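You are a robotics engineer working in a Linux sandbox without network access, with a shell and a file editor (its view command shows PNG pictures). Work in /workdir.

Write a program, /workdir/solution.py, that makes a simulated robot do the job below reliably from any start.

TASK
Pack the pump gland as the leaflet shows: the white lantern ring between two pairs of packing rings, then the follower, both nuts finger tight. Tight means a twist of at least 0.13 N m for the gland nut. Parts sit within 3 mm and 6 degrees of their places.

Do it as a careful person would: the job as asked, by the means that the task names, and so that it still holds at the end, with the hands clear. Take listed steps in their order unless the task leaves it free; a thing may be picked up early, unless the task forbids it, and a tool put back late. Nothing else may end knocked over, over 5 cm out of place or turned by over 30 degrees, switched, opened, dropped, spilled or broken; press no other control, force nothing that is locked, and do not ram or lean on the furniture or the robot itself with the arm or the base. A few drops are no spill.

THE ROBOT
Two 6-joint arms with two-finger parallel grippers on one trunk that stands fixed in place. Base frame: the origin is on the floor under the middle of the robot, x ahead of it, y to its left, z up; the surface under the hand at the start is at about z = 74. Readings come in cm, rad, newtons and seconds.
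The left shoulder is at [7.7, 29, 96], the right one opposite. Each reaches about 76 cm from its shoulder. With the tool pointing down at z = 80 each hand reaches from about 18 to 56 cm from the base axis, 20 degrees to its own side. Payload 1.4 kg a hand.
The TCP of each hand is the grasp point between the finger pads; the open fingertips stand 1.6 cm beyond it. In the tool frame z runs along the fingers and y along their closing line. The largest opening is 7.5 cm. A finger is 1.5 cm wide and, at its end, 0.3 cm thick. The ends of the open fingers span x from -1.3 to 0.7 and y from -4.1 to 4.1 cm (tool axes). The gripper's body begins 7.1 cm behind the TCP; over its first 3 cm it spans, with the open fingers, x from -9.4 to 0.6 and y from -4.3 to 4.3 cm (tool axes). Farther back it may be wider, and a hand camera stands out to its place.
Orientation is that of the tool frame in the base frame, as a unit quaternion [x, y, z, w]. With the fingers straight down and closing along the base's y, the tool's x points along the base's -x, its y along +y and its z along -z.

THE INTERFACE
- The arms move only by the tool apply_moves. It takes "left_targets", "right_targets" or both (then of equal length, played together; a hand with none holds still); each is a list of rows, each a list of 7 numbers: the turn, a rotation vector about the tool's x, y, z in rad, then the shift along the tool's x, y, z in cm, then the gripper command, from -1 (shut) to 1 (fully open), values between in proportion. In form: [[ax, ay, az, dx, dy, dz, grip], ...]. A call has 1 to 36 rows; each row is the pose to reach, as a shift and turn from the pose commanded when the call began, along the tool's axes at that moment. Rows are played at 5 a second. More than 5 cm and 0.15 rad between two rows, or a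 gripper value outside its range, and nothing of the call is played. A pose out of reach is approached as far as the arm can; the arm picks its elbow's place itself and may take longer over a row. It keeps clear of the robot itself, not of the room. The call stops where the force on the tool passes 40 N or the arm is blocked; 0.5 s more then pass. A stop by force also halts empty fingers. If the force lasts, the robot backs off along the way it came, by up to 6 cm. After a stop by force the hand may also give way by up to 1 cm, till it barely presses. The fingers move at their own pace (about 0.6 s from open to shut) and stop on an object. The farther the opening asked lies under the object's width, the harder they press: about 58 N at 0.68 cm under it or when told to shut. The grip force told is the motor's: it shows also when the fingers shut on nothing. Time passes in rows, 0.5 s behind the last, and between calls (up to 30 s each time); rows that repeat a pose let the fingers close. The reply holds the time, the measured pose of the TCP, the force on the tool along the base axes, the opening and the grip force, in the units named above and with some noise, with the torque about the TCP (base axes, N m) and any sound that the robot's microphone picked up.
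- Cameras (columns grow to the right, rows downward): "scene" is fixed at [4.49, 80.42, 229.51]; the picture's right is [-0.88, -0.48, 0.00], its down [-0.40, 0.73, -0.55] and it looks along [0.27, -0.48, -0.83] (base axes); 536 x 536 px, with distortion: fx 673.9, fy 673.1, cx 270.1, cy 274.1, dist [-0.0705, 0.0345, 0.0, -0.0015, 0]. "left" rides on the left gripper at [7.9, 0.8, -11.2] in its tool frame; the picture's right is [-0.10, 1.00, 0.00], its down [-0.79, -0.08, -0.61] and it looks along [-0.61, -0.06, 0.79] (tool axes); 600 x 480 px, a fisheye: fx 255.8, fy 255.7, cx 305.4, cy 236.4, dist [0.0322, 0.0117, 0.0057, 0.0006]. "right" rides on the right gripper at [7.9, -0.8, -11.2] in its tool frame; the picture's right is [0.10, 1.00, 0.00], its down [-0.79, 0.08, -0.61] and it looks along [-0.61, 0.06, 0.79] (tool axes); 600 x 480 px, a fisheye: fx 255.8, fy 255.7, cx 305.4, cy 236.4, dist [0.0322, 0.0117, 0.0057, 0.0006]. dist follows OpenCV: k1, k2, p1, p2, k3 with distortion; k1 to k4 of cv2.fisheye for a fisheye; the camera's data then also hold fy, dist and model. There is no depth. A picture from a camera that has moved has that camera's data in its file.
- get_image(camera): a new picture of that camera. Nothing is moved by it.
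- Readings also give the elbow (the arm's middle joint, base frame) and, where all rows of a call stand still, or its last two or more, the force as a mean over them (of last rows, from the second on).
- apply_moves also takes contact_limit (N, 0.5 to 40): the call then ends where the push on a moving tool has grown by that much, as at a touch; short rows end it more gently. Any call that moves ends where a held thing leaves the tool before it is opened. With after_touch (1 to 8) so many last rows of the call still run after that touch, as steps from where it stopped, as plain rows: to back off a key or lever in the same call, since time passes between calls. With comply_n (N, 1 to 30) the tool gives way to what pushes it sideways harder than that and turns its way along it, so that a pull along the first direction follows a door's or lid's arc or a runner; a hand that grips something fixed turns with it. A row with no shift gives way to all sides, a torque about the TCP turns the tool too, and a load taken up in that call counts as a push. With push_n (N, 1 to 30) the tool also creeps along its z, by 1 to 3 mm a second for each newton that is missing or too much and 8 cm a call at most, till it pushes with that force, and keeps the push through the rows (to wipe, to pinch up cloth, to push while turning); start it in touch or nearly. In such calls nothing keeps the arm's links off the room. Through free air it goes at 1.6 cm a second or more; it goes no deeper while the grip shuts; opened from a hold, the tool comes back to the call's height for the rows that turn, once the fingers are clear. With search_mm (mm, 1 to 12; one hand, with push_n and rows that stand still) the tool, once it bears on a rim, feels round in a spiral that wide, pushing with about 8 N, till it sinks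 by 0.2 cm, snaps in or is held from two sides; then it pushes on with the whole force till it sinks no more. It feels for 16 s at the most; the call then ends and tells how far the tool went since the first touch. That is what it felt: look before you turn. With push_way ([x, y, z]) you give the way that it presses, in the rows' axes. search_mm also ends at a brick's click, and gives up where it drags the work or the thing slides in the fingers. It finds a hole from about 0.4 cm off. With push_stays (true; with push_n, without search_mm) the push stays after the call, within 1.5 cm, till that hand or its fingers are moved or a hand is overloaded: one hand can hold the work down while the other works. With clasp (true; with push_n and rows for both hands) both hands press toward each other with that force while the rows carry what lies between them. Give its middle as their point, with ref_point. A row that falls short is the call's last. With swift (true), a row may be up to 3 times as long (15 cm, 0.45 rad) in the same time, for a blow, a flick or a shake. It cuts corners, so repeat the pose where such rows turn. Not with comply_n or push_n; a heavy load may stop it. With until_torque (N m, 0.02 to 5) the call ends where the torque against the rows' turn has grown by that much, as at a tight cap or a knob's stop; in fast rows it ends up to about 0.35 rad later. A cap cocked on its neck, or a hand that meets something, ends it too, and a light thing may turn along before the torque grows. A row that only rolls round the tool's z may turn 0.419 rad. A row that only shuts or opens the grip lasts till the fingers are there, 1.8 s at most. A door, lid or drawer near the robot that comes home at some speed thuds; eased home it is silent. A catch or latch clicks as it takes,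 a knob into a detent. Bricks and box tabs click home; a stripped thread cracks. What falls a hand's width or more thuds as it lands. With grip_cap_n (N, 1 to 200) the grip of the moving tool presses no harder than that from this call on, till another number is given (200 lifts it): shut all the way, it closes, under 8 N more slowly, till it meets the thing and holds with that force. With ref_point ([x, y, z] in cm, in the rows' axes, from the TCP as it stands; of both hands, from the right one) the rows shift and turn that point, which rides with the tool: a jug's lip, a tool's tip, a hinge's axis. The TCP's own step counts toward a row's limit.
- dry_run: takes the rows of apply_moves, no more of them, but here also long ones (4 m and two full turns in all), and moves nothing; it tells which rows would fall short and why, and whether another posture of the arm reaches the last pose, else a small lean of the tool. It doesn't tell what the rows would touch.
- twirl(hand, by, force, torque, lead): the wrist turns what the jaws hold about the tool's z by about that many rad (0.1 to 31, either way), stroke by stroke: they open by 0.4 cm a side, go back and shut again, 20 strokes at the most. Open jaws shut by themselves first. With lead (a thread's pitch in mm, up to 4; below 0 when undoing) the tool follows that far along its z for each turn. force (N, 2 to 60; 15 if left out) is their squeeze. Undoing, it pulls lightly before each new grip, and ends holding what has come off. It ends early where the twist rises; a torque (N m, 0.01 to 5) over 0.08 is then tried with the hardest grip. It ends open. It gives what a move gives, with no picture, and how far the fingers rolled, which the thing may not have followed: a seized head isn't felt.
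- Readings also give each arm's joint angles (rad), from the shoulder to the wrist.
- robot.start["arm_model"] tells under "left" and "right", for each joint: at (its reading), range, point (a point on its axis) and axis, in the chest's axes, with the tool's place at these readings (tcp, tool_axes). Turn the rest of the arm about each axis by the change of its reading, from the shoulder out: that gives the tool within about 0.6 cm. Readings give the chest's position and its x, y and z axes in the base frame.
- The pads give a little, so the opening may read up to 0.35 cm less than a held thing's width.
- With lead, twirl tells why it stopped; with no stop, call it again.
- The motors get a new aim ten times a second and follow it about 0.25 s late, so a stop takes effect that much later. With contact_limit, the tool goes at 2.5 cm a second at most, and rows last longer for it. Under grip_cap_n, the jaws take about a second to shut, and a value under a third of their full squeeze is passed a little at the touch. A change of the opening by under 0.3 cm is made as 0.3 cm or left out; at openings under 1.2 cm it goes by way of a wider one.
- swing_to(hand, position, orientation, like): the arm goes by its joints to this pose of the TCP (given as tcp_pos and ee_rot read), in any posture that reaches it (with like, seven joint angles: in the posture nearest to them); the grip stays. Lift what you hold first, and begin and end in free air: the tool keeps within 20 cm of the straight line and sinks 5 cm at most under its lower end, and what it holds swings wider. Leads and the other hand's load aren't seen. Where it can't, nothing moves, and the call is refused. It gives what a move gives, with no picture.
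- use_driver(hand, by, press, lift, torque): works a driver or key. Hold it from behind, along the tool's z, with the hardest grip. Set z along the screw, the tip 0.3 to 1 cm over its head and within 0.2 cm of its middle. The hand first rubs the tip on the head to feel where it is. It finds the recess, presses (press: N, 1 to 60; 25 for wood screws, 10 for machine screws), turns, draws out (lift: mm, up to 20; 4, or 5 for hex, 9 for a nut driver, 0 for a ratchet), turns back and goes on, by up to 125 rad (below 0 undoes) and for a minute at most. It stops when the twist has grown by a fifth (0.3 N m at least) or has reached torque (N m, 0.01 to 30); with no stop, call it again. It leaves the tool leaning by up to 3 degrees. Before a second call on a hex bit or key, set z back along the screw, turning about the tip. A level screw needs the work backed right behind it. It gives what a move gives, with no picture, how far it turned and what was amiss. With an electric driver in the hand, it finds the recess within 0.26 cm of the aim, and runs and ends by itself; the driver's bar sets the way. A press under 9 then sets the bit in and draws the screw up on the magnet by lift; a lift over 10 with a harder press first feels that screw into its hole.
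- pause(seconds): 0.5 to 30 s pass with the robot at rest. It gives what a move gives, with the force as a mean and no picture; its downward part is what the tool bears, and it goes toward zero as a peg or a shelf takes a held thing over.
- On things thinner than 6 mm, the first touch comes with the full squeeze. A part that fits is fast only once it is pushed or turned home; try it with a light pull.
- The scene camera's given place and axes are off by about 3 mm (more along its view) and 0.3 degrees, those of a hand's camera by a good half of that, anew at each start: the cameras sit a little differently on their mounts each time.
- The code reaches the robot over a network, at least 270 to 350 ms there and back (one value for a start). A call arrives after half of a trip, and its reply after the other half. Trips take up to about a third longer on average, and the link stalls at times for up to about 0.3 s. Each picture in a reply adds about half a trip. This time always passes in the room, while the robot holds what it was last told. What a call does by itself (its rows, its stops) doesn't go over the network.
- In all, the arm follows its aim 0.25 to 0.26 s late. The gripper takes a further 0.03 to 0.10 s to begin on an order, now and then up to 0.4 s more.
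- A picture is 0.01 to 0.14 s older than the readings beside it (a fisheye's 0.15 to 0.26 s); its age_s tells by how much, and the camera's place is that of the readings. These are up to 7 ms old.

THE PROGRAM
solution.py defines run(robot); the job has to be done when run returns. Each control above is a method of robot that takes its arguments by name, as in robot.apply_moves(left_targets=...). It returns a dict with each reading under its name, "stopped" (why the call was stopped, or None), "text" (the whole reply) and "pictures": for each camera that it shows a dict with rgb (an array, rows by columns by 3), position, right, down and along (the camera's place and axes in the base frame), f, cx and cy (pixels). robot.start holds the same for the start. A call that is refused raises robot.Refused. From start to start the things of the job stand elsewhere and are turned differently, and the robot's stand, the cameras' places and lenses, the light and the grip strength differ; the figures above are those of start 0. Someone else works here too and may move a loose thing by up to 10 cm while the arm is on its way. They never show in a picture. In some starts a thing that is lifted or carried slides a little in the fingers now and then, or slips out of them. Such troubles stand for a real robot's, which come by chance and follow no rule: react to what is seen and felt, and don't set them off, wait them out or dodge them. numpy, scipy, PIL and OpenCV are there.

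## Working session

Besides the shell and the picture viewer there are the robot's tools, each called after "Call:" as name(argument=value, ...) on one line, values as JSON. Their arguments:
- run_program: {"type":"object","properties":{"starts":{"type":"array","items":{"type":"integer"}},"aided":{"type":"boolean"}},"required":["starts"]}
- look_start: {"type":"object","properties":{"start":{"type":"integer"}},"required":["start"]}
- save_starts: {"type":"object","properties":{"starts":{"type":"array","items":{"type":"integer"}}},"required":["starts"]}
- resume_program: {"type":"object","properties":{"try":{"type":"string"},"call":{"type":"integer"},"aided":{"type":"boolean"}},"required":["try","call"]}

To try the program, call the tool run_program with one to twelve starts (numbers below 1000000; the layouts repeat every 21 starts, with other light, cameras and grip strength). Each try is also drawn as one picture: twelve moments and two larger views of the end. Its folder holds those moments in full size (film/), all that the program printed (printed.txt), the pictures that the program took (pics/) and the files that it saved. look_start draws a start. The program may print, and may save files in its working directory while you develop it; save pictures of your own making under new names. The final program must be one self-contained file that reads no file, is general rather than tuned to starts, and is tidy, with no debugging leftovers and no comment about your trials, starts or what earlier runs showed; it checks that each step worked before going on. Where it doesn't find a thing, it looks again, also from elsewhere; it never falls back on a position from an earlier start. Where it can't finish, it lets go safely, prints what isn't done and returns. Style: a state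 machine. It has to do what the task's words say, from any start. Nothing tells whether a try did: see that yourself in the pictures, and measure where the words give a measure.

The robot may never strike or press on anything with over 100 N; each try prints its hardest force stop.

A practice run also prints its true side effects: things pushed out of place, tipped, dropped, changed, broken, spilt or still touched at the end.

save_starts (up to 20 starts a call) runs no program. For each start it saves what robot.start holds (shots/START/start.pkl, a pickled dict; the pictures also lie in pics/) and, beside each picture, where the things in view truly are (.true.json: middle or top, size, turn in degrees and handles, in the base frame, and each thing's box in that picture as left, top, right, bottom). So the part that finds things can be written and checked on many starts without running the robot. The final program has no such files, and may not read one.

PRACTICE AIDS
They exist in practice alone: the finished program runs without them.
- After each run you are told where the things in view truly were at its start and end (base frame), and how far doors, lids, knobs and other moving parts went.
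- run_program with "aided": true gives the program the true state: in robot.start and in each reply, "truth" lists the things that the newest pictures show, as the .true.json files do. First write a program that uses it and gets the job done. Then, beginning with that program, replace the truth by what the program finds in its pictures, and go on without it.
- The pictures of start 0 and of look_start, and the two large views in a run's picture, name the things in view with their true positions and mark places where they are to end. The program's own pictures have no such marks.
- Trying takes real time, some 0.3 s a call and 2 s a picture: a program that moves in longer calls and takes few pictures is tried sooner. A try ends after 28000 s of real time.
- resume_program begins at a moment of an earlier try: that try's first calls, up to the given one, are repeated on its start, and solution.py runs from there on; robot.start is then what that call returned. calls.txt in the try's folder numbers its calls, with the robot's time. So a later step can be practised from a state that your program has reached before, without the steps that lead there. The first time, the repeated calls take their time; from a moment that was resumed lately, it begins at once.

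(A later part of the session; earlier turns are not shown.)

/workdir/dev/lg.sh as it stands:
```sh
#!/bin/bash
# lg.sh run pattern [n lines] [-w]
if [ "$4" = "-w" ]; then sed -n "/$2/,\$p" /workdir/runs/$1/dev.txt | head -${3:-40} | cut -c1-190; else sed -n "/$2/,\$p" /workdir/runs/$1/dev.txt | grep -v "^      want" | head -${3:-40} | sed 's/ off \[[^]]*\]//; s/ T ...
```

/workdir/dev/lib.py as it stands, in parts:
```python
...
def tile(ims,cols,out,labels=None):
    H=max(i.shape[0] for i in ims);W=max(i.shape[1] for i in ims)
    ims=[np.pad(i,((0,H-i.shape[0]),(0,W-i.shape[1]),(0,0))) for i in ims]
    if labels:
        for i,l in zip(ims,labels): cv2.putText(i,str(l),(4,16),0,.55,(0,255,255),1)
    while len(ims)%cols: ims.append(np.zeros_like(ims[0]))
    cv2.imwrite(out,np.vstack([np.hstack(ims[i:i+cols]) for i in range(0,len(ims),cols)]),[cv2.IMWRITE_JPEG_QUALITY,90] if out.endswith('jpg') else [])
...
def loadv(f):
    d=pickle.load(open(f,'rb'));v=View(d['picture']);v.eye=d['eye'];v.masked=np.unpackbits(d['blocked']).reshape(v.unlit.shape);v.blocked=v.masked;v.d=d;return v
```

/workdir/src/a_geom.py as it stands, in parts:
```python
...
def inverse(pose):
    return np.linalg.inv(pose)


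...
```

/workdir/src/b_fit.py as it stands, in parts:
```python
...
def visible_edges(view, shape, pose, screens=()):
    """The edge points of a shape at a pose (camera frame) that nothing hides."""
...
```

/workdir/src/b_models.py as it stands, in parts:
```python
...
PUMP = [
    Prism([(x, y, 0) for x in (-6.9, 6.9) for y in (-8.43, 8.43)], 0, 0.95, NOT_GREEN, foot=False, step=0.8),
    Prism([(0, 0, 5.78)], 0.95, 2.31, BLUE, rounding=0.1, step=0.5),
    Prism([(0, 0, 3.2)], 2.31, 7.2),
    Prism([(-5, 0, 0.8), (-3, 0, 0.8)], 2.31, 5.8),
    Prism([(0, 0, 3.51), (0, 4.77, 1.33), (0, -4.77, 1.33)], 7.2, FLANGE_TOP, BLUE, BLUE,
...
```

```bash
cd /workdir; cat src/b_models.py src/c_kin.py src/d_hand.py
```

```text
# ------------------------------------------------------- the things of the job
# Each shape has its origin in the middle of its foot; lengths are in cm.

TABLE = 74.0
STUD_Y, STUD_TOP, SHAFT_TOP, FLANGE_TOP = 4.8, 11.24, 11.71, 8.31

PUMP = [
    Prism([(x, y, 0) for x in (-6.9, 6.9) for y in (-8.43, 8.43)], 0, 0.95, NOT_GREEN, foot=False, step=0.8),
    Prism([(0, 0, 5.78)], 0.95, 2.31, BLUE, rounding=0.1, step=0.5),
    Prism([(0, 0, 3.2)], 2.31, 7.2),
    Prism([(-5, 0, 0.8), (-3, 0, 0.8)], 2.31, 5.8),
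    Prism([(0, 0, 3.51), (0, 4.77, 1.33), (0, -4.77, 1.33)], 7.2, FLANGE_TOP, BLUE, BLUE,
          [(0, 0, 2.27)], BLUE, rounding=0.08, foot=False),
    Prism([(0, 0, 1.255)], 6.3, SHAFT_TOP, ANY, rounding=0.2, foot=False, step=0.2),
    Prism([(0, STUD_Y, 0.48)], FLANGE_TOP, STUD_TOP, ANY, rounding=0.12, step=0.2),
    Prism([(0, -STUD_Y, 0.48)], FLANGE_TOP, STUD_TOP, ANY, rounding=0.12, step=0.2),
]
PACKING = [Prism([(0, 0, 2.183)], 0.03, 0.97, DARK, None, [(0, 0, 1.26)], DARK, True, rounding=0.23, step=0.2)]
LANTERN = [Prism([(0, 0, 2.177)], 0.04, 1.36, ANY, None, [(0, 0, 1.27)], LIGHT, rounding=0.05, step=0.2)]
FOLLOWER = [
    Prism([(0, 0, 2.16)], 0, 1.62, WARM, rounding=0.1, step=0.25),
    Prism([(0, 0, 2.65), (0, 4.72, 1.275), (0, -4.72, 1.275)], 1.62, 2.47, WARM, WARM,
          [(0, 0, 1.24), (0, STUD_Y, 0.48), (0, -STUD_Y, 0.48)], WARM, rounding=0.08, step=0.25),
]
NUT = [Prism([(0.908 * np.cos(a), 0.908 * np.sin(a), 0.05) for a in np.arange(6) * np.pi / 3], 0.06, 0.94,
             WARM, ANY, [(0, 0, 0.44)], WARM, step=0.1)]

# The shaft's sides at the mouth of the bore, seen along x. A ring that hangs there hides them.
FREE_SHAFT = [Wire([([(-0.1, 1.255 * side, 8.0), (-0.1, 1.255 * side, 8.9)], (0, side, 0)) for side in (-1, 1)], ANY, 0.06)]


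# Colour tests, on the logarithms of red, green and blue over the bench's own.
def is_bench(r, g, b):
    return (np.abs(r - g) < 0.15) & (np.abs(b - g) < 0.2)


def is_blue(r, g, b):
    return (b - r > 0.45) & (b - g > 0.35)


def is_black(r, g, b):
    return (r - g > 0.13) & (g < -0.3) & (r - b < 0.5)


def is_white(r, g, b):
    return (r > 0.35) & (r - g > 0.15) & (r - b < 0.55)


def is_warm(r, g, b):
    return r - b > 0.6


@dataclass(eq=False)
class Kind:
    """A kind of part, and how it is found and held."""
    name: str
    shape: list
    colour: object
    height: float
    radius: float          # of its round middle
    trial_yaws: range      # degrees; where the search for its turn begins
    grips: dict            # the hand's headings in the part's frame (degrees), each with a cost
    grip_height: float     # of the fingers' lowest corner over its foot
    width: float           # as the gripper reads it
    openings: tuple        # of the fingers on the way to it: with room to spare, and in a tight spot


def grips_around(period, first, costs):
    return {middle + aside: cost for middle in range(first, 360, period)
            for off, cost in costs.items() for aside in (-off, off)}


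ANY_GRIP = grips_around(15, 0, {0: 0})
PACKING_RING = Kind("packing ring", PACKING, is_black, 1.0, 2.2, range(1), ANY_GRIP, 0.2, 4.3, (6.2, 5.3))
LANTERN_RING = Kind("lantern ring", LANTERN, is_white, 1.4, 2.2, range(1), ANY_GRIP, 0.3, 4.35, (6.2, 5.3))
GLAND_FOLLOWER = Kind("follower", FOLLOWER, is_warm, 2.5, 2.8, range(0, 180, 30),
                      grips_around(180, 90, {0: 0, 15: 0, 28: 1.5, 39: 3}), 1.0, 5.2, (7.5, 7.0))
GLAND_NUT = Kind("nut", NUT, is_warm, 1.0, 0.9, range(0, 60, 20),
                 grips_around(60, 0, {0: 0, 18: 2}), 0.25, 1.62, (3.5, 2.6))


def turn_in_grip(kind, grip):
    """How far a part turns as the fingers shut on it: the follower, till its straight sides lie flat."""
    off = wrap(grip - np.pi / 2, np.pi)
    return off - np.clip(off, -0.29, 0.29) if kind is GLAND_FOLLOWER else 0.0


@dataclass(eq=False)
class Part:
    kind: Kind
    pose: np.ndarray

    def distance(self, other):
        return np.linalg.norm(self.pose[:2, 3] - other.pose[:2, 3])

    def overlaps(self, other):
        return self.distance(other) < 0.7 * (self.kind.radius + other.kind.radius)


# A finger's cross-sections: z, least x, thickness. Its edge toward the camera is straight.
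FULL_OPENING = 7.5
FINGER_X = 0.75
CORNER = np.array([FINGER_X, 0, 1.6])      # the lowest point between the fingers of a leaning hand
FINGER = [(1.6, -0.4, 0.15), (-1.0, -2.85, 0.6), (-3.4, -5.85, 1.7), (-4.6, -9.4, 2.0), (-6.5, -9.4, 2.4)]


def fingertips(opening):
    """The fingertips' outline as the hand's own camera sees it, in the tool's frame."""
    lines = []
    for side in (-1, 1):
        inner = side * opening / 2
        tip, end = (FINGER_X, inner, 1.6), (FINGER_X, inner + side * 0.15, 1.6)
        lines += [([end, (FINGER_X, inner + side * 0.45, 0.0)], (0, side, 0)),
                  ([tip, end], (0, 0, 1)),
                  ([tip, (-0.4, inner, 1.6), (-1.35, inner, 0.6)], (0, -side, 0))]
    return [Wire(lines, DARK, 0.06)]


def hand_blocks(opening):
    """The corners of convex blocks that make up the fingers and the gripper's body."""
    blocks = [[(x, y, z) for x in (FINGER_X, -9.4) for y in (-4.6, 0, 4.6) for z in (-6.3, -10)]]
    for side in (-1, 1):
        for pair in zip(FINGER, FINGER[1:]):
            blocks.append([(x, side * (opening / 2 + y), z) for z, back, thick in pair
                           for x in (FINGER_X, back) for y in (0, thick)])
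    return [np.array(block) for block in blocks]


@cache
def hand_points(opening):
    """Points spread over the fingers, the gripper's body, the wrist and the camera."""
    points = []
    for z in np.arange(1.6, -6.6, -0.5):
        back, thick = (np.interp(-z, [-row[0] for row in FINGER], [row[i] for row in FINGER]) for i in (1, 2))
        points += [(x, side * (opening / 2 + y), z) for x in np.linspace(FINGER_X, back, 5)
                   for side in (-1, 1) for y in (0, thick)]
    half = 4.6 + (FULL_OPENING - opening) / 2
    points += [(x, y, z) for x in np.linspace(FINGER_X, -9.4, 7) for y in np.linspace(-half, half, 9) for z in (-6.5, -10)]
    points += [(x, y, z) for x in (2, 4, 6, 8, 9.5) for y in (-2.3, 0, 2.3) for z in (-9.8, -13)]
    points += [(-4.5 + 4 * np.cos(a), 4 * np.sin(a), z) for a in np.arange(0, 6.2, 0.52) for z in range(-12, -29, -2)]
    return np.array(points)


# ---------------------------------------------------------------- kinematics

JOINTS = [0, 1, 3, 4, 5, 6]
SHOULDER, ELBOW, LEAST_BEND = 1, 2, 0.42


def hand_pose(point, heading, lean):
    """The tool with its fingers down and leaning toward the heading, closing level across it."""
    return frame(point, heading * UP) @ frame(turn=(0, np.pi - lean, 0))


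class Chain:
    """Forward and inverse kinematics of one arm."""

    def __init__(self, model, chest):
        self.home = np.array(model["at"])[JOINTS]
        self.low, self.high = np.array(model["range"])[JOINTS].T
        self.points = carry(chest, model["point"])[JOINTS]
        self.axes = unit(np.array(model["axis"])[JOINTS] @ chest[:3, :3].T)
        self.cross = [np.cross(np.eye(3), axis) for axis in self.axes]
        self.tool = chest @ frame(model["tcp"], Rotation.from_matrix(np.array(model["tool_axes"]).T).as_rotvec())

    def forward(self, angles):
        """The tool's pose and its Jacobian."""
        turn, shift, axes, points = np.eye(3), np.zeros(3), [], []
        for angle, axis, point, cross in zip(angles - self.home, self.axes, self.points, self.cross):
            axes.append(turn @ axis)
            points.append(turn @ point + shift)
            turn = turn @ (np.eye(3) + np.sin(angle) * cross + (1 - np.cos(angle)) * cross @ cross)
            shift = points[-1] - turn @ point
        pose = np.eye(4)
        pose[:3, :3], pose[:3, 3] = turn, shift
        pose = pose @ self.tool
        return pose, np.c_[np.cross(axes, pose[:3, 3] - np.array(points)), axes].T

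    def solve(self, target, seed=None, bend=LEAST_BEND):
        """Joint angles for a pose or the nearest to it, and how far (about cm) they miss it."""
        angles = np.array(self.home if seed is None else seed)
        weights, low = np.array([1, 1, 1, 20, 20, 20]), np.where(np.arange(6) == ELBOW, bend, self.low)
        for _ in range(40):
            pose, jacobian = self.forward(angles)
            error = weights * np.r_[target[:3, 3] - pose[:3, 3], turn_of(target @ inverse(pose))]
            jacobian, free = jacobian * weights[:, None], np.ones(6, bool)
            for _ in range(2):
                slopes = jacobian * free
                step = slopes.T @ np.linalg.solve(slopes @ slopes.T + 0.3 * np.eye(6), error)
                free &= np.where(step > 0, angles < self.high, angles > low)
            if np.abs(step).max() < 2e-5:
                break
            angles = np.clip(angles + step / max(1, np.abs(step).max() / 0.4), low, self.high)
        return angles, np.linalg.norm(error)


# -------------------------------------------------------------------- a hand

FRICTION = np.array([9, 27, 20, 17, 17, 15]) * 1e-3     # how far each joint trails its command
BACKLASH = np.array([4, 0, 0, 0, 2.5, 2.5]) * 1e-3      # play between motor and link, either way
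DEAD_BAND = np.array([0.7, 2, 3, 1.3, 1.3, 2]) * 1e-3       # steps too small to try
STIR = 0.012


class Trouble(Exception):
    """A step that went wrong."""


class Hand:
    """One arm: its readings, its command, and how the true arm differs from both."""

    def __init__(self, robot, name):
        self.robot, self.name = robot, name
        start = robot.start
        chest = frame(start["chest position"], Rotation.from_matrix(np.array(start["chest axes"]).T).as_rotvec())
        self.chain = Chain(start["arm_model"][name], chest)
        self.shoulder = self.chain.points[0]
        self.mount = inverse(self.chain.tool) @ View(start["pictures"][name]).pose
        self.offset, self.slack = np.zeros(6), np.zeros(6)
        self.lag = np.array([-FRICTION, FRICTION])
        self.motors = self.chain.home
        self.note(start)
        self.aim, self.command = self.chain.tool, self.motors
        self.wanted = self.asked = FULL_OPENING

    @property
    def angles(self):
        return self.motors + self.offset + self.slack

    @property
    def pose(self):
        return self.chain.forward(self.angles)[0]

    def note(self, reply):
        self.opening = reply[self.name + "_gripper_width"]
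        motors = np.array(reply[self.name + "_joint angles"])[JOINTS]
        self.slack = np.clip(self.slack - (motors - self.motors), -BACKLASH, BACKLASH)
        self.motors = motors

    def solve(self, pose, seed=None):
        angles, miss = self.chain.solve(pose, self.angles if seed is None else seed)
        if miss > 0.3:
            raise Trouble(f"the {self.name} hand can't reach {np.round(pose[:3, 3])}")
        return angles

    def commands(self, path):
        """Joint commands that lead along a path in spite of friction and backlash."""
        at, command, way, rows = self.angles, self.motors, np.zeros(6), []
        for goal in path:
            moving = np.abs(goal - at) > DEAD_BAND
            way = np.where(moving, np.sign(goal - at), way)
            ahead = goal - self.offset + way * BACKLASH + np.where(way > 0, self.lag[1], self.lag[0])
            at, command = np.where(moving, goal, at), np.where(moving, ahead, command)
            rows.append(np.clip(command, self.chain.low, self.chain.high))
        return rows, way

    def play(self, commands, **options):
        """Sets the fingers, then sends joint commands as rows of tool poses; gives the reason of a stop."""
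        poses, last = [self.aim] * (self.wanted != self.asked), self.command
        stride = 2.5 if options.get("swift") else 1
        for command in commands:
            step = inverse(self.chain.forward(last)[0]) @ self.chain.forward(command)[0]
            count = int(max(np.linalg.norm(step[:3, 3]) / 4.5, np.linalg.norm(turn_of(step)) / 0.135) / stride) + 1
            poses += [self.chain.forward(last + (command - last) * (i + 1) / count)[0] for i in range(count)]
            last = command
        self.asked, grip = self.wanted, 2 * self.wanted / FULL_OPENING - 1
        for first in range(0, len(poses), 36):
            chunk = poses[first:first + 36]
            steps = [inverse(self.aim) @ pose for pose in chunk]
            rows = [[*map(float, turn_of(step)), *map(float, step[:3, 3]), float(grip)] for step in steps]
            reply = self.robot.apply_moves(**{self.name + "_targets": rows}, **options)
            self.note(reply)
            self.aim, self.command = chunk[-1], last
            if reply["stopped"]:
                self.aim, self.command, self.asked = self.chain.forward(self.motors)[0], self.motors, None
                return reply["stopped"]
        return None

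    def follow(self, waypoints, pace=1.0, free=True, **options):
        """Goes through joint waypoints; in free air it also learns how far the joints trail."""
        path, last = [], self.angles
        for goal in waypoints:
            if path and np.abs(goal - last).max() < 1e-4:
                continue
            step = inverse(self.chain.forward(last)[0]) @ self.chain.forward(goal)[0]
            count = int(max(np.linalg.norm(step[:3, 3]) / 4, np.linalg.norm(turn_of(step)) / 0.12) / pace) + 1
            path += [last + (goal - last) * (i + 1) / count for i in range(count)]
            before, last = path[-2] if len(path) > 1 else last, goal
        path[-1:] = [before + (last - before) * share for share in (0.6, 0.9, 1.0, 1.0)]
        commands, way = self.commands(path)
        began = self.motors
        stopped = self.play(commands, **options)
        if stopped:
            raise Trouble(f"the {self.name} arm was stopped: {stopped}")
        if free:
            self.learn_lag(way, self.motors - began)

    def learn_lag(self, way, moved):
        """A joint that has moved shows its lag; one that sticks shows that its lag is larger still."""
        for joint in np.flatnonzero(way):
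            side = int(way[joint] > 0)
            excess = np.clip((self.command - self.motors)[joint] - self.lag[side, joint], -0.015, 0.015)
            if way[joint] * moved[joint] > 0.001:
                self.lag[side, joint] += 0.7 * excess
            elif way[joint] * excess > 0:
                self.lag[side, joint] += excess
        self.lag = np.clip(self.lag, -1.7 * FRICTION, 1.7 * FRICTION)

    def move(self, *poses, **options):
        waypoints = []
        for pose in poses:
            waypoints.append(self.solve(pose, waypoints[-1] if waypoints else None))
        self.follow(waypoints, **options)

    def slopes(self, point):
        """The Jacobian of a point that rides with the tool."""
        tool, jacobian = self.chain.forward(self.angles)
        jacobian[:3] += np.cross(jacobian[3:].T, point - tool[:3, 3]).T
        return jacobian

    def dip(self, point, depth):
        """Lowers a point with the shoulder alone, which strays least, and then stirs it with the wrist."""
        shoulder, _, nod, sway = np.eye(6)[SHOULDER:SHOULDER + 4]
        low = self.angles - shoulder * depth / self.slopes(point)[2, SHOULDER]
        self.follow([low + STIR * way for way in (0, nod, -nod, sway - nod, nod - sway, 0)], pace=0.1, free=False)

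    def dip_end(self, point, height):
        """Where a dip brings the point at that height."""
        way = self.slopes(point)[:3, SHOULDER]
        return point + way * (height - point[2]) / way[2]

    def nudge(self, point, *steps, **options):
        """Small steps (shift, turn) of a point that rides with the tool. The elbow, which sticks, is left out."""
        weights = np.array([30, 30, 10, 15, 15, 60])
        system = np.r_[self.slopes(point) * weights[:, None], np.diag([30, 15, 1e5, 5, 5, 5])]
        goals = [np.r_[weights * np.r_[step, np.zeros(6 - len(step))], np.zeros(6)] for step in steps]
        self.follow([self.angles + np.linalg.lstsq(system, goal, rcond=None)[0] for goal in goals], pace=0.12, **options)

    def home_in(self, point, shift, turn=(0, 0, 0)):
        """Nudges in free air until the motors' readings show that the shift is made."""
        riding, goal = carry(inverse(self.pose), point), frame(turn=turn) @ self.pose
        for _ in range(3):
            at = carry(self.pose, riding)
            self.nudge(at, np.r_[point + shift - at, turn_of(goal @ inverse(self.pose))])
            miss = point + shift - carry(self.pose, riding)
            if np.linalg.norm(miss[:2]) < 0.06 and abs(miss[2]) < 0.2:
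                return

    def open_to(self, opening, **options):
        self.wanted = opening
        stopped = self.play([self.command], **options)
        if stopped:
            raise Trouble(f"the {self.name} fingers were stopped: {stopped}")

    def picture(self):
        """A new picture from this hand, with the fingers blocked out."""
        view = View(self.robot.get_image(camera=self.name)["pictures"][self.name])
        self.block_fingers(view)
        view.eye = self.pose @ self.mount
        return view

    def block_fingers(self, view):
        for block in hand_blocks(self.opening):
            edges = (block[:, None, None] + np.linspace(0, 1, 5)[:, None] * (block[None, :, None] - block[:, None, None]))
            view.cover(view.blocked, carry(inverse(self.mount), edges.reshape(-1, 3)))

    def calibrate(self, view):
        """Finds how the camera sits on the hand from the fingertips in its picture."""
        tips, guess = fingertips(self.opening), inverse(self.mount)
        tool, share = fit_shape(view, tips, guess, [0.2, 0.2, 0.2, 0.003, 0.003, 0.003],
                                start=search_shape(view, tips, guess, 8))
        if share > 0.5:
            self.mount = inverse(tool)

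    def doubt_about(self, pose, joint_doubt):
        """The covariance, in its own frame, of a fixed thing's pose as this hand knows it."""
        jacobian = self.slopes(pose[:3, 3])
        spread = np.r_[pose[:3, :3].T @ jacobian[:3], pose[:3, :3].T @ jacobian[3:]] * joint_doubt
        return spread @ spread.T + np.diag(np.square([0.08] * 3 + [0.001] * 3))

    def believe(self, pose, angles=None):
        """Takes the pose as the tool's true one, now or when the arm was thought to have these angles."""
        angles = self.angles if angles is None else angles
        self.offset = self.offset + self.chain.solve(pose, angles, 0)[0] - angles
```

```bash
cd /workdir; cat src/e_see.py src/f_plan.py dev/h2.py dev/lib.py
```

```text
# ------------------------------------------------------------ finding things

CELL = 0.2
BENCH = np.stack(np.meshgrid(np.arange(15, 80, CELL), np.arange(-60, 50, CELL), TABLE), -1)[:, :, 0]


class Overhead:
    """A picture laid flat on a level above the bench; colours are logarithms over the bench's own."""

    def __init__(self, view, height, screens=()):
        points = BENCH + height * UP
        pixels = np.float32(view.project(carry(inverse(view.eye), points)))
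        covered = np.zeros_like(view.blocked)
        for shape, pose in screens:
            for prism in shape:
                view.cover(covered, carry(inverse(view.eye) @ pose, prism.corners))
        steep = unit(view.eye[:3, 3] - points)[..., 2] > 0.3
        self.seen = steep & view.sees(pixels) & (cv2.remap(covered, pixels, None, cv2.INTER_NEAREST) == 0)
        colours = np.log(np.maximum(cv2.blur(view.sample(pixels), (3, 3)), 0) + 4)
        if self.seen.any():
            colours -= np.median(colours[self.seen], axis=0)
        self.colours = colours.transpose(2, 0, 1)

    def where(self, test):
        return test(*self.colours) & self.seen

    def patches(self, test, radius, most=9, shyness=0.7):
        """The middles of round patches of a colour, best first; shyness counts against crowded ones."""
        reach = int((radius + 2.5) / CELL)
        away = np.hypot(*np.mgrid[-reach:reach + 1, -reach:reach + 1]) * CELL
        inside, around = away <= radius, (away > radius + 1.5) & (away <= radius + 2.5)
        filled = cv2.filter2D(np.float32(self.where(test)), -1, inside / inside.sum())
        crowded = cv2.filter2D(np.float32(self.seen & ~is_bench(*self.colours)), -1, around / around.sum())
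        score = filled - shyness * crowded
        found = []
        while score.max() > 0.2 and len(found) < most:
            found.append(BENCH[np.unravel_index(score.argmax(), score.shape)])
            score[np.linalg.norm(BENCH - found[-1], axis=-1) < 1.5 * radius + 0.5] = 0
        return found


def fit_thing(view, shape, guess, doubt, span=0, screens=()):
    """fit_shape in the base frame, after a search of so many pixels; also counts the edge points."""
    to_camera = inverse(view.eye)
    guess, screens = to_camera @ guess, [(other, to_camera @ pose) for other, pose in screens]
    start = search_shape(view, shape, guess, span, screens) if span else None
    reaches = [reach for reach in (16, 12, 8, 6) if reach < span] + [4, 3, 2, 2]
    pose, share = fit_shape(view, shape, guess, doubt, reaches, screens, start)
    return Fit(view.eye @ pose, share, len(visible_edges(view, shape, pose, screens)[0]))


def find_pump(view, hand):
    """The pump's likeliest pose on the bench and its pose as seen, or None."""
    free = np.diag(np.square([5, 5, 0, 0, 0, 0.5]))
    guesses = [frame(middle, yaw * UP) for middle in Overhead(view, 3.5).patches(is_blue, 5, 2, 0)
               for yaw in np.radians([-60, -30, 0, 30, 60, 90])]
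    fits = [fit_thing(view, PUMP, guess, hand.doubt_about(guess, 0.03) + free, 20) for guess in guesses]
    fits = [fit for fit in fits if fit.share > 0.68 and fit.count > 150]
    if not fits:
        return None
    seen = max(fits, key=lambda fit: fit.share).pose
    level = frame((*seen[:2, 3], TABLE), yaw_of(seen) * UP)
    drift = inverse(level) @ seen
    step = free @ np.linalg.solve(hand.doubt_about(level, 0.03) + free, np.r_[drift[:3, 3], turn_of(drift)])
    return level @ frame(step[:3], step[3:]), seen


def find_parts(view, screens):
    """The loose parts that a picture shows lying on the bench."""
    found = []
    doubt, span = ([1, 1, 0.2, 0.01, 0.01, 0.3], 6) if view.anchored else ([1.5, 1.5, 1.5, 0.04, 0.04, 0.3], 9)
    for kind in (GLAND_FOLLOWER, LANTERN_RING, PACKING_RING, GLAND_NUT):
        others = screens + [(part.kind.shape, part.pose) for part in found]
        for middle in Overhead(view, 0.8 * kind.height, others).patches(kind.colour, kind.radius):
            fits = [fit_thing(view, kind.shape, frame(middle, yaw * UP), doubt, span, others)
                    for yaw in np.radians(kind.trial_yaws)]
            fit = max(fits, key=lambda fit: fit.share)
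            part = Part(kind, fit.pose)
            if fit.share > 0.62 and fit.count > 60 and not any(part.overlaps(other) for other in found):
                found.append(part)
    return found


def find_leaflet(view, screens):
    """The corners of the outline that the leaflet's front throws on the bench."""
    white = cv2.morphologyEx(np.uint8(Overhead(view, 0, screens).where(is_white)), cv2.MORPH_OPEN, np.ones((5, 5)))
    _, labels, sizes, _ = cv2.connectedComponentsWithStats(white)
    cells = BENCH[(labels > 0) & (sizes[labels, cv2.CC_STAT_AREA] * CELL ** 2 > 60)][:, :2]
    return cv2.convexHull(np.float32(cells))[:, 0] if len(cells) else np.zeros((0, 2))


# ------------------------------------------------------------------ planning

TRAVEL_HEIGHT = 15.5                       # of the fingers over the bench, clear of the pump
LEANS = np.radians([20, 28, 35, 42, 49])
STROKE = np.radians(120)                   # one turn of the wrist at a nut
RELAY_COST = 8                             # of setting a part down to take it anew
LEAFLET_SLOPE = 0.33                       # how far the leaflet leans back for each cm of height

Plan = namedtuple("Plan", "cost hand part heading lean opening seat_heading")


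def grip_pose(kind, foot, heading, lean):
    """The tool's pose that holds a part whose foot is at that point."""
    tool = hand_pose((0, 0, 0), heading, lean)
    return shifted(tool, foot + kind.grip_height * UP - 0.2 * level_way(heading) - carry(tool, CORNER))


def raised(pose):
    """The tool's pose, lifted to the travel height if it is lower."""
    return shifted(pose, max(0, TABLE + TRAVEL_HEIGHT - carry(pose, CORNER)[2]) * UP)


def bearing(hand, point):
    return np.arctan2(*(point - hand.shoulder)[1::-1])


def awkwardness(hand, point, heading, lean):
    return (wrap(heading - bearing(hand, point)) / 1.2) ** 2 + ((lean - 0.58) / 0.28) ** 2


def strain(hand, *poses):
    """The cost of a stretched arm in the worst of some poses; infinite out of reach."""
    chain, angles, worst = hand.chain, None, 0
    for pose in poses:
        angles, miss = chain.solve(pose, angles)
        if miss > 0.05 or angles[ELBOW] < 0.5 or np.minimum(angles - chain.low, chain.high - angles).min() < 0.08:
            return np.inf
        worst = max(worst, 14 * max(0, 1.05 - angles[ELBOW]) ** 2)
    return worst


class Bench:
    """What is known to stand on the bench, and the ways to pick things up among it."""

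    def __init__(self):
        self.pump, self.parts, self.leaflet = None, [], np.zeros((0, 2))

    def take_stock(self, view):
        """Enters the parts that a picture shows, and gives them."""
        screens = [(PUMP, self.pump)]
        self.leaflet = np.r_[self.leaflet, find_leaflet(view, screens)]
        found = find_parts(view, screens)
        self.parts = found + [part for part in self.parts if not any(part.overlaps(new) for new in found)]
        return found

    def forget(self, part):
        self.parts = [other for other in self.parts if other is not part]

    def gap(self, points, but=None):
        """How near some points come to anything on the bench but one part."""
        things = [(PUMP, self.pump)] + [(part.kind.shape, part.pose) for part in self.parts if part is not but]
        gaps = []
        for shape, pose in things:
            local = carry(inverse(pose), points)
            if np.linalg.norm(local[:, :2], axis=1).min() < 15:
                gaps += [prism.gap(local) for prism in shape]
        if len(self.leaflet):
            card = Prism(np.c_[self.leaflet, np.zeros(len(self.leaflet))], TABLE, TABLE + 27)
            gaps.append(card.gap(points - (points[:, 2:] - TABLE) * (LEAFLET_SLOPE, 0, 0)))
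        return min(gaps, default=np.inf)

    def pick_cost(self, hand, part, heading, lean):
        """The cost of taking a part this way, and the fingers' opening for it."""
        tool = grip_pose(part.kind, part.pose[:3, 3], heading, lean)
        cost = strain(hand, tool, shifted(tool, 3 * UP))
        if cost == np.inf:
            return cost, None
        cost += min(2, 0.4 * strain(hand, raised(tool)))
        gaps = [self.gap(carry(tool, hand_points(opening)), part) for opening in part.kind.openings]
        return min((cost + tight + 6 * max(0, 1.2 - gap) ** 2 if gap > 0.1 else np.inf, opening)
                   for tight, (gap, opening) in enumerate(zip(gaps, part.kind.openings)))

    def seat_cost(self, hand, kind, seat, grip, lean):
        """The cost of the best way to hold a part over its seat, and the hand's heading: None for a relay."""
        foot = seat[:3, 3]
        if kind is GLAND_FOLLOWER:
            ways = [[yaw_of(seat) + grip - turn_in_grip(kind, grip) + half] for half in (0, np.pi)]
        elif kind is GLAND_NUT:
            ways = [bearing(hand, foot) + np.array([0.5, -0.5]) * STROKE - aside for aside in (0, 0.1, 0.2)]
        else:
            ways = [[bearing(hand, foot) + aside] for aside in (0, -0.3, 0.3)]
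        cost, heading = min(
            (np.mean([awkwardness(hand, foot, heading, lean) for heading in way])
             + strain(hand, *[grip_pose(kind, foot + rise * UP, heading, lean) for heading in way for rise in (0, 1)]), way[0])
            for way in ways)
        return (cost, heading) if cost < RELAY_COST else (RELAY_COST, None)

    def free_spots(self):
        """Places on the bench, those first that both hands reach best."""
        handy = self.pump[:3, 3] - (16, 0, 0)
        return sorted(BENCH[::10, 75:175:10].reshape(-1, 3), key=lambda spot: np.linalg.norm((spot - handy) * (2, 1, 0)))

    def plan(self, hands, parts, seat):
        """The cheapest way to bring one of the parts to its seat, or None. The first hand is preferred."""
        options = []
        for hand, part, lean in product(hands, parts, LEANS):
            foot = part.pose[:3, 3]
            far = np.linalg.norm(foot - hand.shoulder) / 8 + 0.3 * (hand is not hands[0])
            for grip, cost in part.kind.grips.items():
                heading = wrap(yaw_of(part.pose) + np.radians(grip))
                if abs(wrap(heading - bearing(hand, foot))) < 1.9:
                    options.append((cost + far + awkwardness(hand, foot, heading, lean), hand, part, grip, heading, lean))
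        best, seat_costs = None, {}
        for cost, hand, part, grip, heading, lean in sorted(options, key=lambda option: option[0]):
            limit = best.cost if best else np.inf
            if cost >= limit:
                break
            key = hand, lean, grip if part.kind is GLAND_FOLLOWER else None
            if key not in seat_costs:
                seat_costs[key] = self.seat_cost(hand, part.kind, seat, np.radians(grip), lean)
            seat_cost, seat_heading = seat_costs[key]
            if cost + seat_cost < limit:
                pick_cost, opening = self.pick_cost(hand, part, heading, lean)
                if cost + seat_cost + pick_cost < limit:
                    best = Plan(cost + seat_cost + pick_cost, hand, part, heading, lean, opening, seat_heading)
        return best


# ---- dev harness
import pickle, time, os, sys, types, traceback
np.set_printoptions(precision=2, suppress=True, linewidth=200)
D = np.radians
import builtins
LOG = open('dev.txt', 'w')
def print(*a):
    builtins.print(*a, file=LOG, flush=True)
    if str(a[0]).startswith(('TROUBLE', 'CRASH', 'END', 'Not done')): builtins.print(*a)
class Spy:
    def __init__(s, robot, n=0):
        s.robot = robot; s.start = robot.start; s.log = []; s.n = n; s.t = 0; s.truth = []
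        s.keep(robot.start)
    def keep(s, rep):
        s.t = rep.get('t', s.t)
        if rep.get('truth') and rep.get('pictures'): s.truth = rep['truth']
    def __getattr__(s, name):
        f = getattr(s.robot, name)
        if not callable(f) or name == 'Refused': return f
        def call(**kw):
            rep = f(**kw); s.n += 1; s.keep(rep)
            s.log.append((s.n, name, kw, {k: v for k, v in rep.items() if k != 'pictures'}))
            if name != 'get_image':
                h = 'left' if 'left_targets' in kw else 'right'
                extra = [l for l in rep['text'].split('\n') if not l.startswith(('t:', 'left_', 'right_', 'chest', 'truth')) and 'allow a turn' not in l]
                print('   #%d t%.0f %s rows %d F' % (s.n, s.t, h[0], len(kw.get(h + '_targets', []))), rep[h + '_force'], 'T', rep[h + '_wrist_torque'], 'w', rep[h + '_gripper_width'], rep[h + '_grasp_force'], ('STOPPED %s' % rep['stopped']) if rep.get('stopped') else '', ' '.join(extra)[:300])
            return rep
        return call
def picklable():
    m = sys.modules.setdefault('devsol', types.ModuleType('devsol'))
    for k, c in list(globals().items()):
        if isinstance(c, (type, types.FunctionType)) and c.__module__ in ('<run_path>', 'devsol', '__main__', 'solution'): c.__module__ = 'devsol'; setattr(m, k, c)
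KINDS = {k.name: k for k in ORDER}
Kind.__reduce__ = lambda k: (kind_named, (k.name,))
def kind_named(n): return KINDS[n]
SPY = None; FITS = []; VIEWS = []
_fit_thing = fit_thing
def fit_thing(view, shape, guess, doubt, span=0, screens=()):
    f = _fit_thing(view, shape, guess, doubt, span, screens)
    if not hasattr(view, 'fits'): view.fits = []
    view.fits.append((shape, inverse(view.eye) @ f.pose, [(o, inverse(view.eye) @ p) for o, p in screens], f, view.blocked, guess, doubt))
    return f
def show(view):
    fits = getattr(view, 'fits', [])
    fits = [f for f in fits if f[3].share > .6 or f is fits[0] or f is fits[-1]][:14]
    a, b, c, d = (170, 40, 430, 260); sc = 3
    im = cv2.resize((255 * (view.rgb[b:d, a:c, ::-1] / 255) ** .75).astype(np.uint8), None, fx=sc, fy=sc, interpolation=cv2.INTER_CUBIC)
    keep = view.blocked
    for f in fits:
        view.blocked = f[4]
        for u in visible_edges(view, f[0], f[1], f[2])[1]:
            cv2.circle(im, tuple(np.rint((u - (a, b) + .5) * sc * 16 - 8).astype(int)), 14, (0, 255, 255) if f[0] is PUMP else (0, 0, 255), -1, cv2.LINE_AA, 4)
    view.blocked = keep
    cv2.imwrite('o_%03d_%s.jpg' % (view.n, view.state), im, [cv2.IMWRITE_JPEG_QUALITY, 85])
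def flush():
    while VIEWS:
        v = VIEWS.pop()
        show(v)
        pickle.dump(dict(picture=v.picture, eye=v.eye, blocked=np.packbits(v.first_blocked), truth=v.truth, state=v.state, extra=v.extra, fits=[([k for k, g in globals().items() if g is f[0] and k.isupper()], f[1], f[3].share, f[3].count, f[5], f[6]) for f in getattr(v, 'fits', [])]), open('v_%03d.pkl' % v.n, 'wb'))
_view_init = View.__init__
def view_init(self, picture): _view_init(self, picture); self.picture = picture
View.__init__ = view_init
_picture = Hand.picture
def picture(self):
    flush(); v = _picture(self); v.n = SPY.n; v.state = SPY.state; v.truth = SPY.truth; v.first_blocked = v.blocked.copy()
    v.extra = dict(hand=self.name, mount=self.mount, opening=self.opening, angles=self.angles, pump=SPY.job.bench.pump, held=SPY.job.held, done=SPY.job.done); VIEWS.append(v); return v
Hand.picture = picture
_follow = Hand.follow
def follow(self, waypoints, *a, **k):
    at = self.angles; m = self.motors
    try: return _follow(self, waypoints, *a, **k)
    finally:
        i = lambda x: np.rint(1000 * x).astype(int).tolist()
        print('      want', i(waypoints[-1] - at), 'miss', i(waypoints[-1] - self.angles), 'trail', i(self.command - self.motors), 'lag', i(self.lag))
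Hand.follow = follow
_look = Job.look
def look(self, *a, **k):
    before = self.hand.offset; v = _look(self, *a, **k); f = v.fits[0][3]; h = self.hand
    print('   @%d pump %.2f/%d' % (v.n, f.share, f.count), 'jump', h.pose[:3, 3] - h.chain.forward(h.angles - h.offset + before)[0][:3, 3], 'off', (1000 * h.offset).round().astype(int), 'corner', carry(inverse(self.bench.pump) @ h.pose, CORNER))
    return v
Job.look = look
_see = Job.see_part
def see(self, view, *a, **k):
    try: return _see(self, view, *a, **k)
    finally:
        f = view.fits[-1][3]; P = inverse(self.bench.pump) @ f.pose; H = inverse(self.hand.pose) @ f.pose
        T = [t for t in view.truth if t['name'].split()[-1 if 'gland' in t['name'] else 0] in self.kind.name and 'centre' in t]
        t = min(T, key=lambda t: np.linalg.norm(np.array(t['centre']) - f.pose[:3, 3]), default=None)
        print('      part %.2f/%d' % (f.share, f.count), P[:3, 3], 'tilt', np.degrees(P[:2, 2]).round(1), 'yaw %.1f' % np.degrees(yaw_of(P)), 'inhand', H[:3, 3], 'TRUE' if t else '', *([t['centre'], t['yaw'], t['tilt']] if t else []))
Job.see_part = see
def dump(job, state):
    picklable()
    for h in job.hands: h.robot = None
    pickle.dump((SPY.n, state, job.__dict__), open('s_%03d_%s.pkl' % (SPY.n, state), 'wb'))
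    for h in job.hands: h.robot = SPY
RESUME = None; STOP_AT = None; STOP_ON_TROUBLE = False
def run(robot):
    global SPY
    if RESUME:
        picklable(); job = Job.__new__(Job); n, name, job.__dict__ = pickle.load(open(RESUME, 'rb')); SPY = Spy(robot, n)
        for h in job.hands: h.robot = SPY
        state = getattr(job, name)
    else:
        SPY = Spy(robot); job = Job(SPY); state = job.begin
    SPY.job = job
    try:
        while state:
            SPY.state = state.__name__; dump(job, SPY.state); p = job.plan
            print('== %s done %d call %d t %.0f' % (SPY.state, job.done, SPY.n, SPY.t), *(['%s %s cost %.1f at' % (p.hand.name, p.part.kind.name, p.cost), p.part.pose[:3, 3], 'head %.0f lean %.0f open %.1f seat %.0f' % (np.degrees(p.heading), np.degrees(p.lean), p.opening, np.degrees(p.seat_heading or np.nan))] if SPY.state == 'descend' else []))
            if STOP_AT and STOP_AT(job, SPY.state): break
            try: state = state()
            except (Trouble, robot.Refused) as trouble:
                print('TROUBLE', SPY.state, job.done, SPY.n, trouble)
                state = None if STOP_ON_TROUBLE else job.recover
    except Exception: print('CRASH', traceback.format_exc())
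    finally:
        flush(); pickle.dump(SPY.log, open('log.pkl', 'wb')); print('END done', job.done, 't', SPY.t, 'pump', job.bench.pump if job.bench.pump is None else (job.bench.pump[:2, 3], np.degrees(yaw_of(job.bench.pump)).round(1)))
import glob,json,pickle,sys,os
for _f in sorted(glob.glob('/workdir/src/*.py')): exec(compile(open(_f).read(),_f,'exec'))
np.set_printoptions(precision=2,suppress=True,linewidth=200)
def ld(s): return pickle.load(open(f'/workdir/shots/{s}/start.pkl','rb'))
def loadpic(f):
    p=json.load(open(f+'.json'));p['rgb']=cv2.imread(f+'.png')[...,::-1];return p
def draw(view,items,sc=4,pad=12,box=None,gam=0.75):
    P=[visible_edges(view,it[0],it[1],it[2] if len(it)>2 else ())[1] for it in items]
    A=np.concatenate(P);h,w=view.rgb.shape[:2]
    if box is None:
        a,b=np.maximum(A.min(0)-pad,0).astype(int);c,d=np.minimum(A.max(0)+pad,(w,h)).astype(int)
    else: a,b,c,d=box
    im=(255*(view.rgb[b:d,a:c,::-1]/255)**gam).astype(np.uint8)
    im=cv2.resize(im,None,fx=sc,fy=sc,interpolation=cv2.INTER_CUBIC)
    for p,col in zip(P,[(0,255,255),(0,0,255),(255,0,255),(0,255,0)]*5):
        for u in p: cv2.circle(im,tuple(np.rint((u-(a,b)+.5)*sc*16-8).astype(int)),16,col,-1,cv2.LINE_AA,4)
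    return im
def tile(ims,cols,out,labels=None):
    H=max(i.shape[0] for i in ims);W=max(i.shape[1] for i in ims)
    ims=[np.pad(i,((0,H-i.shape[0]),(0,W-i.shape[1]),(0,0))) for i in ims]
    if labels:
        for i,l in zip(ims,labels): cv2.putText(i,str(l),(4,16),0,.55,(0,255,255),1)
    while len(ims)%cols: ims.append(np.zeros_like(ims[0]))
    cv2.imwrite(out,np.vstack([np.hstack(ims[i:i+cols]) for i in range(0,len(ims),cols)]),[cv2.IMWRITE_JPEG_QUALITY,90] if out.endswith('jpg') else [])
def truth_of(s):
    T={}
    for f in glob.glob(f'/workdir/shots/{s}/pics/*.true.json'):
        for t in json.load(open(f))['things']: T[(t['name'],tuple(t['centre']))]=t
    return [t for k,t in sorted(T.items())]
def loadv(f):
    d=pickle.load(open(f,'rb'));v=View(d['picture']);v.eye=d['eye'];v.masked=np.unpackbits(d['blocked']).reshape(v.unlit.shape);v.blocked=v.masked;v.d=d;return v
```

```bash
cd /workdir; dev/lg.sh 015_start3 "== choose done 5" 70; echo ------; dev/lg.sh 015_start6 "== choose done 5" 70
```

```text
== choose done 5 call 167 t 279
== approach done 5 call 167 t 279
   #168 t283 l rows 7 F [-0.4, 1.3, -4.6] w 5.83 0.1  
   #169 t288 l rows 22 F [4.6, 1.3, 2.7] w 5.83 0.0  
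   #170 t293 r rows 21 F [-9.5, 2.8, -1.4] w 7.5 0.1  
   @171 pump 0.76/328 jump [-0.91  0.71 -1.46] corner [  9.91 -24.33  14.55]
== descend done 5 call 171 t 293 right follower cost 17.0 at [ 63.78 -35.6   74.11] head 57 lean 49 open 7.5 seat 71
   #172 t297 r rows 8 F [2.8, -0.6, -0.6] w 7.5 0.0  
   #173 t300 r rows 7 F [12.8, -3.6, -2.6] w 7.5 0.1  
   @174 pump 0.20/175 jump [0. 0. 0.] corner [  9.52 -24.32   1.25]
      part 0.21/234 [ 10.29 -23.17   0.46] tilt [-1.1 -1.5] yaw -8.3 inhand [ 0.4  -0.13  3.16] TRUE [64.2, -34.6, 75.3] -83.0 0
TROUBLE descend 5 174 the follower isn't where it should be
== recover done 5 call 174 t 300
   #175 t303 r rows 8 F [-7.6, 1.9, -1.4] w 7.5 0.1  
   @176 pump 0.77/329 jump [-0.18  0.07 -0.23] corner [  9.44 -24.35  18.19]
== choose done 5 call 176 t 303
== search done 5 call 176 t 303
   #177 t307 r rows 12 F [7.4, 0.6, 2.3] w 7.5 0.0  
   @178 pump 0.17/292 jump [0. 0. 0.] corner [-11.92  -9.9   20.59]
== choose done 5 call 178 t 307
== search done 5 call 178 t 307
   #179 t313 r rows 12 F [4.4, -0.7, 2.5] w 7.5 0.0  
   #180 t317 l rows 16 F [-6.1, 5.7, -2.8] w 7.5 0.0  
   @181 pump 0.85/328 jump [0.28 0.26 0.38] corner [-12.21  20.39  21.53]
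== choose done 5 call 181 t 317
== search done 5 call 181 t 317
   #182 t324 l rows 15 F [5.3, 0.0, 2.8] w 7.5 0.1  
   #183 t326 r rows 7 F [-0.2, -1.4, 3.2] w 7.5 0.1  
   @184 pump 0.33/57 jump [0. 0. 0.] corner [-23.81 -18.27  21.75]
== choose done 5 call 184 t 326
== search done 5 call 184 t 326
   #185 t333 r rows 7 F [0.9, 0.8, -2.8] w 7.5 0.1  
   #186 t336 l rows 14 F [-5.1, 5.1, -2.6] w 7.5 0.1  
   @187 pump 0.93/113 jump [ 0.17  0.22 -0.03] corner [-24.96  20.17  21.19]
== choose done 5 call 187 t 336
== search done 5 call 187 t 336
   #188 t342 l rows 13 F [3.4, 1.0, 1.6] w 7.5 0.0  
   #189 t346 r rows 15 F [-8.6, 0.6, -3.5] w 7.5 0.0  
   @190 pump 0.11/324 jump [0. 0. 0.] corner [ -1.35 -19.3   19.83]
== choose done 5 call 190 t 346
== search done 5 call 190 t 346
   #191 t353 r rows 16 F [4.0, -1.2, 3.5] w 7.5 0.3  
   #192 t357 l rows 16 F [-9.7, 3.4, -3.1] w 7.5 0.1  
   @193 pump 0.90/321 jump [-0.23 -0.54 -0.15] corner [-2.73 21.94 19.25]
== choose done 5 call 193 t 357
== search done 5 call 193 t 357
   #194 t363 l rows 16 F [4.9, 1.2, 2.9] w 7.5 0.1  
   #195 t366 r rows 11 F [-6.4, 1.1, -3.5] w 7.5 0.1  
   @196 pump 0.10/335 jump [0. 0. 0.] corner [ -8.78 -31.47  21.53]
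== choose done 5 call 196 t 366
== search done 5 call 196 t 366
   #197 t372 r rows 12 F [5.8, -1.1, 2.3] w 7.5 0.1  
   #198 t375 l rows 11 F [-6.8, 0.7, -2.9] w 7.5 0.1  
   @199 pump 0.86/273 jump [0.27 0.09 0.22] corner [-11.14  42.26  21.25]
== choose done 5 call 199 t 375
== search done 5 call 199 t 375
   #200 t380 l rows 11 F [4.7, 1.0, 2.0] w 7.5 0.0  
   #201 t383 r rows 12 F [-5.4, -2.6, -3.1] w 7.5 0.0  
   @202 pump 0.22/272 jump [0. 0. 0.] corner [-11.48  -9.94  21.24]
== choose done 5 call 202 t 383
== search done 5 call 202 t 383
   #203 t390 r rows 12 F [4.5, -1.0, 2.8] w 7.5 0.1  
   #204 t394 l rows 15 F [-6.8, 5.1, -3.1] w 7.5 0.1  
   @205 pump 0.85/292 jump [-0.16  0.18 -0.1 ] corner [-12.79  20.48  21.22]
== choose done 5 call 205 t 394
== search done 5 call 205 t 394
   #206 t400 l rows 15 F [4.8, 0.9, 2.6] w 7.5 0.1  
   #207 t403 r rows 7 F [-0.3, -0.9, 2.2] w 7.5 0.1  
   @208 pump 0.11/63 jump [0. 0. 0.] corner [-23.46 -18.15  21.42]
== choose done 5 call 208 t 403
------
== choose done 5 call 190 t 328
== approach done 5 call 190 t 328
   #191 t331 l rows 7 F [-6.5, 6.0, -2.6] w 5.78 0.0  
   #192 t336 l rows 22 F [5.6, 0.9, 1.6] w 5.78 0.0  
   #193 t342 r rows 21 F [-4.9, 0.3, 0.0] w 7.49 0.0  
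   @194 pump 0.83/313 jump [-0.12  0.02 -0.24] corner [ 12.36 -16.69  16.04]
== descend done 5 call 194 t 342 right follower cost 17.0 at [ 65.75 -26.53  73.83] head 60 lean 49 open 7.5 seat 72
   #195 t346 r rows 8 F [-1.6, -1.1, -2.9] w 7.49 0.0  
   #196 t348 r rows 7 F [1.2, 0.5, 1.7] w 7.49 0.0  
   @197 pump 0.64/291 jump [ 0.16 -0.11 -0.04] corner [ 12.58 -16.26   5.4 ]
      part 0.82/243 [ 11.7  -16.15  -0.02] tilt [0.2 0.2] yaw 9.2 inhand [5.08 0.99 4.83] TRUE [65.8, -26.2, 75.3] -80.0 0
   #198 t351 r rows 8 F [0.0, 1.2, 2.6] w 7.49 0.1  
   @199 pump 0.31/242 jump [0. 0. 0.] corner [ 12.1  -16.47   2.59]
      part 0.78/250 [ 11.7  -16.27   0.06] tilt [-0.   0.5] yaw 8.7 inhand [2.68 0.5  3.23] TRUE [65.8, -26.2, 75.3] -80.0 0
   #200 t354 r rows 7 F [-3.5, 0.7, 1.8] w 7.49 0.0  
   #201 t356 r rows 4 F [2.4, -1.1, 1.9] w 7.49 0.0  
   #202 t357 r rows 4 F [4.9, -1.2, -0.1] w 7.49 0.1  
   @203 pump 0.42/215 jump [0. 0. 0.] corner [ 11.82 -16.54   1.18]
      part 0.71/255 [ 11.7  -16.22   0.03] tilt [-0.1  0.1] yaw 9.0 inhand [1.46 0.28 2.52] TRUE [65.8, -26.2, 75.3] -80.0 0
   #204 t360 r rows 4 F [-2.7, 0.3, 0.2] w 7.49 0.0  
   #205 t361 r rows 4 F [-1.8, -0.2, 0.4] w 7.49 0.0  
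   #206 t363 r rows 4 F [-0.8, 0.4, -0.2] w 7.49 0.1  
   @207 pump 0.42/211 jump [0. 0. 0.] corner [ 11.56 -16.39   1.09]
      part 0.66/254 [ 11.71 -16.29   0.06] tilt [-0.3  0.2] yaw 9.2 inhand [ 1.41 -0.09  2.41] TRUE [65.8, -26.2, 75.3] -80.0 0
== grasp done 5 call 207 t 363
   #208 t366 r rows 2 F [3.9, -0.8, 0.7] w 5.23 27.2  
   @209 pump 0.29/279 jump [0. 0. 0.] corner [ 11.77 -16.41   1.15]
      part 0.61/234 [ 11.91 -16.23   0.22] tilt [ 0.8 -0.1] yaw -13.2 inhand [ 1.3  -0.02  2.39] TRUE [65.9, -26.1, 75.3] -102.0 0
== align done 5 call 209 t 366
   #210 t369 r rows 9 F [-6.4, 0.6, -5.5] w 5.21 27.2  
   #211 t373 r rows 12 F [4.3, -8.6, 4.1] w 5.18 33.3  
   @212 pump 0.78/227 jump [ 0.21 -0.23 -0.01] corner [ 0.14 -3.64 12.1 ]
      part 0.63/238 [ 0.09 -3.68 11.15] tilt [ 5.5 10.2] yaw -4.0 inhand [1.44 0.03 2.26] TRUE [54.3, -13.3, 86.3] -94.0 12
   #213 t376 r rows 9 F [6.4, -8.7, 0.4] w 5.18 32.6  
   @214 pump 0.80/230 jump [ 0.07 -0.36 -0.1 ] corner [ 0.16 -3.54 12.06]
      part 0.26/239 [ 0.19 -3.43 11.47] tilt [-2.3  7.3] yaw -5.0 inhand [1.11 0.02 2.08] TRUE [54.2, -13.3, 86.3] -96.0 12
TROUBLE align 5 214 the follower isn't where it should be
== recover done 5 call 214 t 376
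== align done 5 call 214 t 376
   #215 t379 r rows 7 F [0.0, 0.9, -8.1] w 5.18 32.9  
   #216 t381 r rows 8 F [-3.4, -4.9, 1.5] w 5.18 32.4  
   @217 pump 0.72/239 jump [-0.22  0.58  0.12] corner [-3.44 -0.18 12.  ]
      part 0.24/238 [-3.41  0.09 11.83] tilt [ 3.  -0.1] yaw -1.3 inhand [0.7  0.03 1.92] TRUE [50.7, -10.0, 86.2] -91.0 15
TROUBLE align 5 217 the follower isn't where it should be
== recover done 5 call 217 t 381
== align done 5 call 217 t 381
   #218 t384 r rows 6 F [-1.4, 0.4, -7.7] w 5.18 32.7  
   #219 t387 r rows 8 F [0.1, 0.4, -1.5] w 5.18 32.6  
   @220 pump 0.74/247 jump [ 0.16 -0.1   0.02] corner [-0.54 -0.69 13.16]
      part 0.29/236 [-0.55 -0.51 13.3 ] tilt [ 2.8 -2.9] yaw -4.1 inhand [0.54 0.06 1.65] TRUE [53.5, -10.5, 87.4] -92.0 10
TROUBLE align 5 220 the follower isn't where it should be
== recover done 5 call 220 t 387
== give_up done 5 call 220 t 387
Not done: follower, nut, nut
END done 5 t 386.8 pump (array([ 54.14, -10.4 ]), np.float64(-0.9))
```

```bash
cd /workdir; cat dev/mont.py; python - <<'E'
exec(open('dev/lib.py').read())
ims=[];lab=[]
for r,ns in (('015_start3',(171,174,176,178)),('015_start6',(212,214))):
    for n in ns:
        v=loadv(f'runs/{r}/v_{n:03d}.pkl')
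        im=(255*(v.rgb[...,::-1]/255)**.75).astype(np.uint8).copy()
        P=inverse(v.eye)@v.d['extra']['pump']
        for u in visible_edges(v,PUMP,P)[1]: cv2.circle(im,tuple(np.rint(u).astype(int)),0,(0,255,255),-1)
        ims.append(im[:400]);lab.append(f'{r} {n}')
tile(ims,3,'tmp/a.jpg',lab)
E
```

```text
import sys,cv2,numpy as np
out=sys.argv[1];cols=int(sys.argv[2]);sc=float(sys.argv[3]);crop=sys.argv[4];fs=sys.argv[5:]
ims=[]
for f in fs:
    im=cv2.imread(f)
    if crop!='-':
        a,b,c,d=map(int,crop.split(','));im=im[b:d,a:c]
    im=cv2.resize(im,None,fx=sc,fy=sc,interpolation=cv2.INTER_CUBIC if sc>1 else cv2.INTER_AREA)
    if ims and im.shape!=ims[0].shape: im=cv2.resize(im,ims[0].shape[1::-1])
    cv2.putText(im,f.split('/')[-1][:-4],(5,18),0,.6,(0,255,255),1);ims.append(im)
while len(ims)%cols: ims.append(np.zeros_like(ims[0]))
cv2.imwrite(out,np.vstack([np.hstack(ims[i:i+cols]) for i in range(0,len(ims),cols)]))
```

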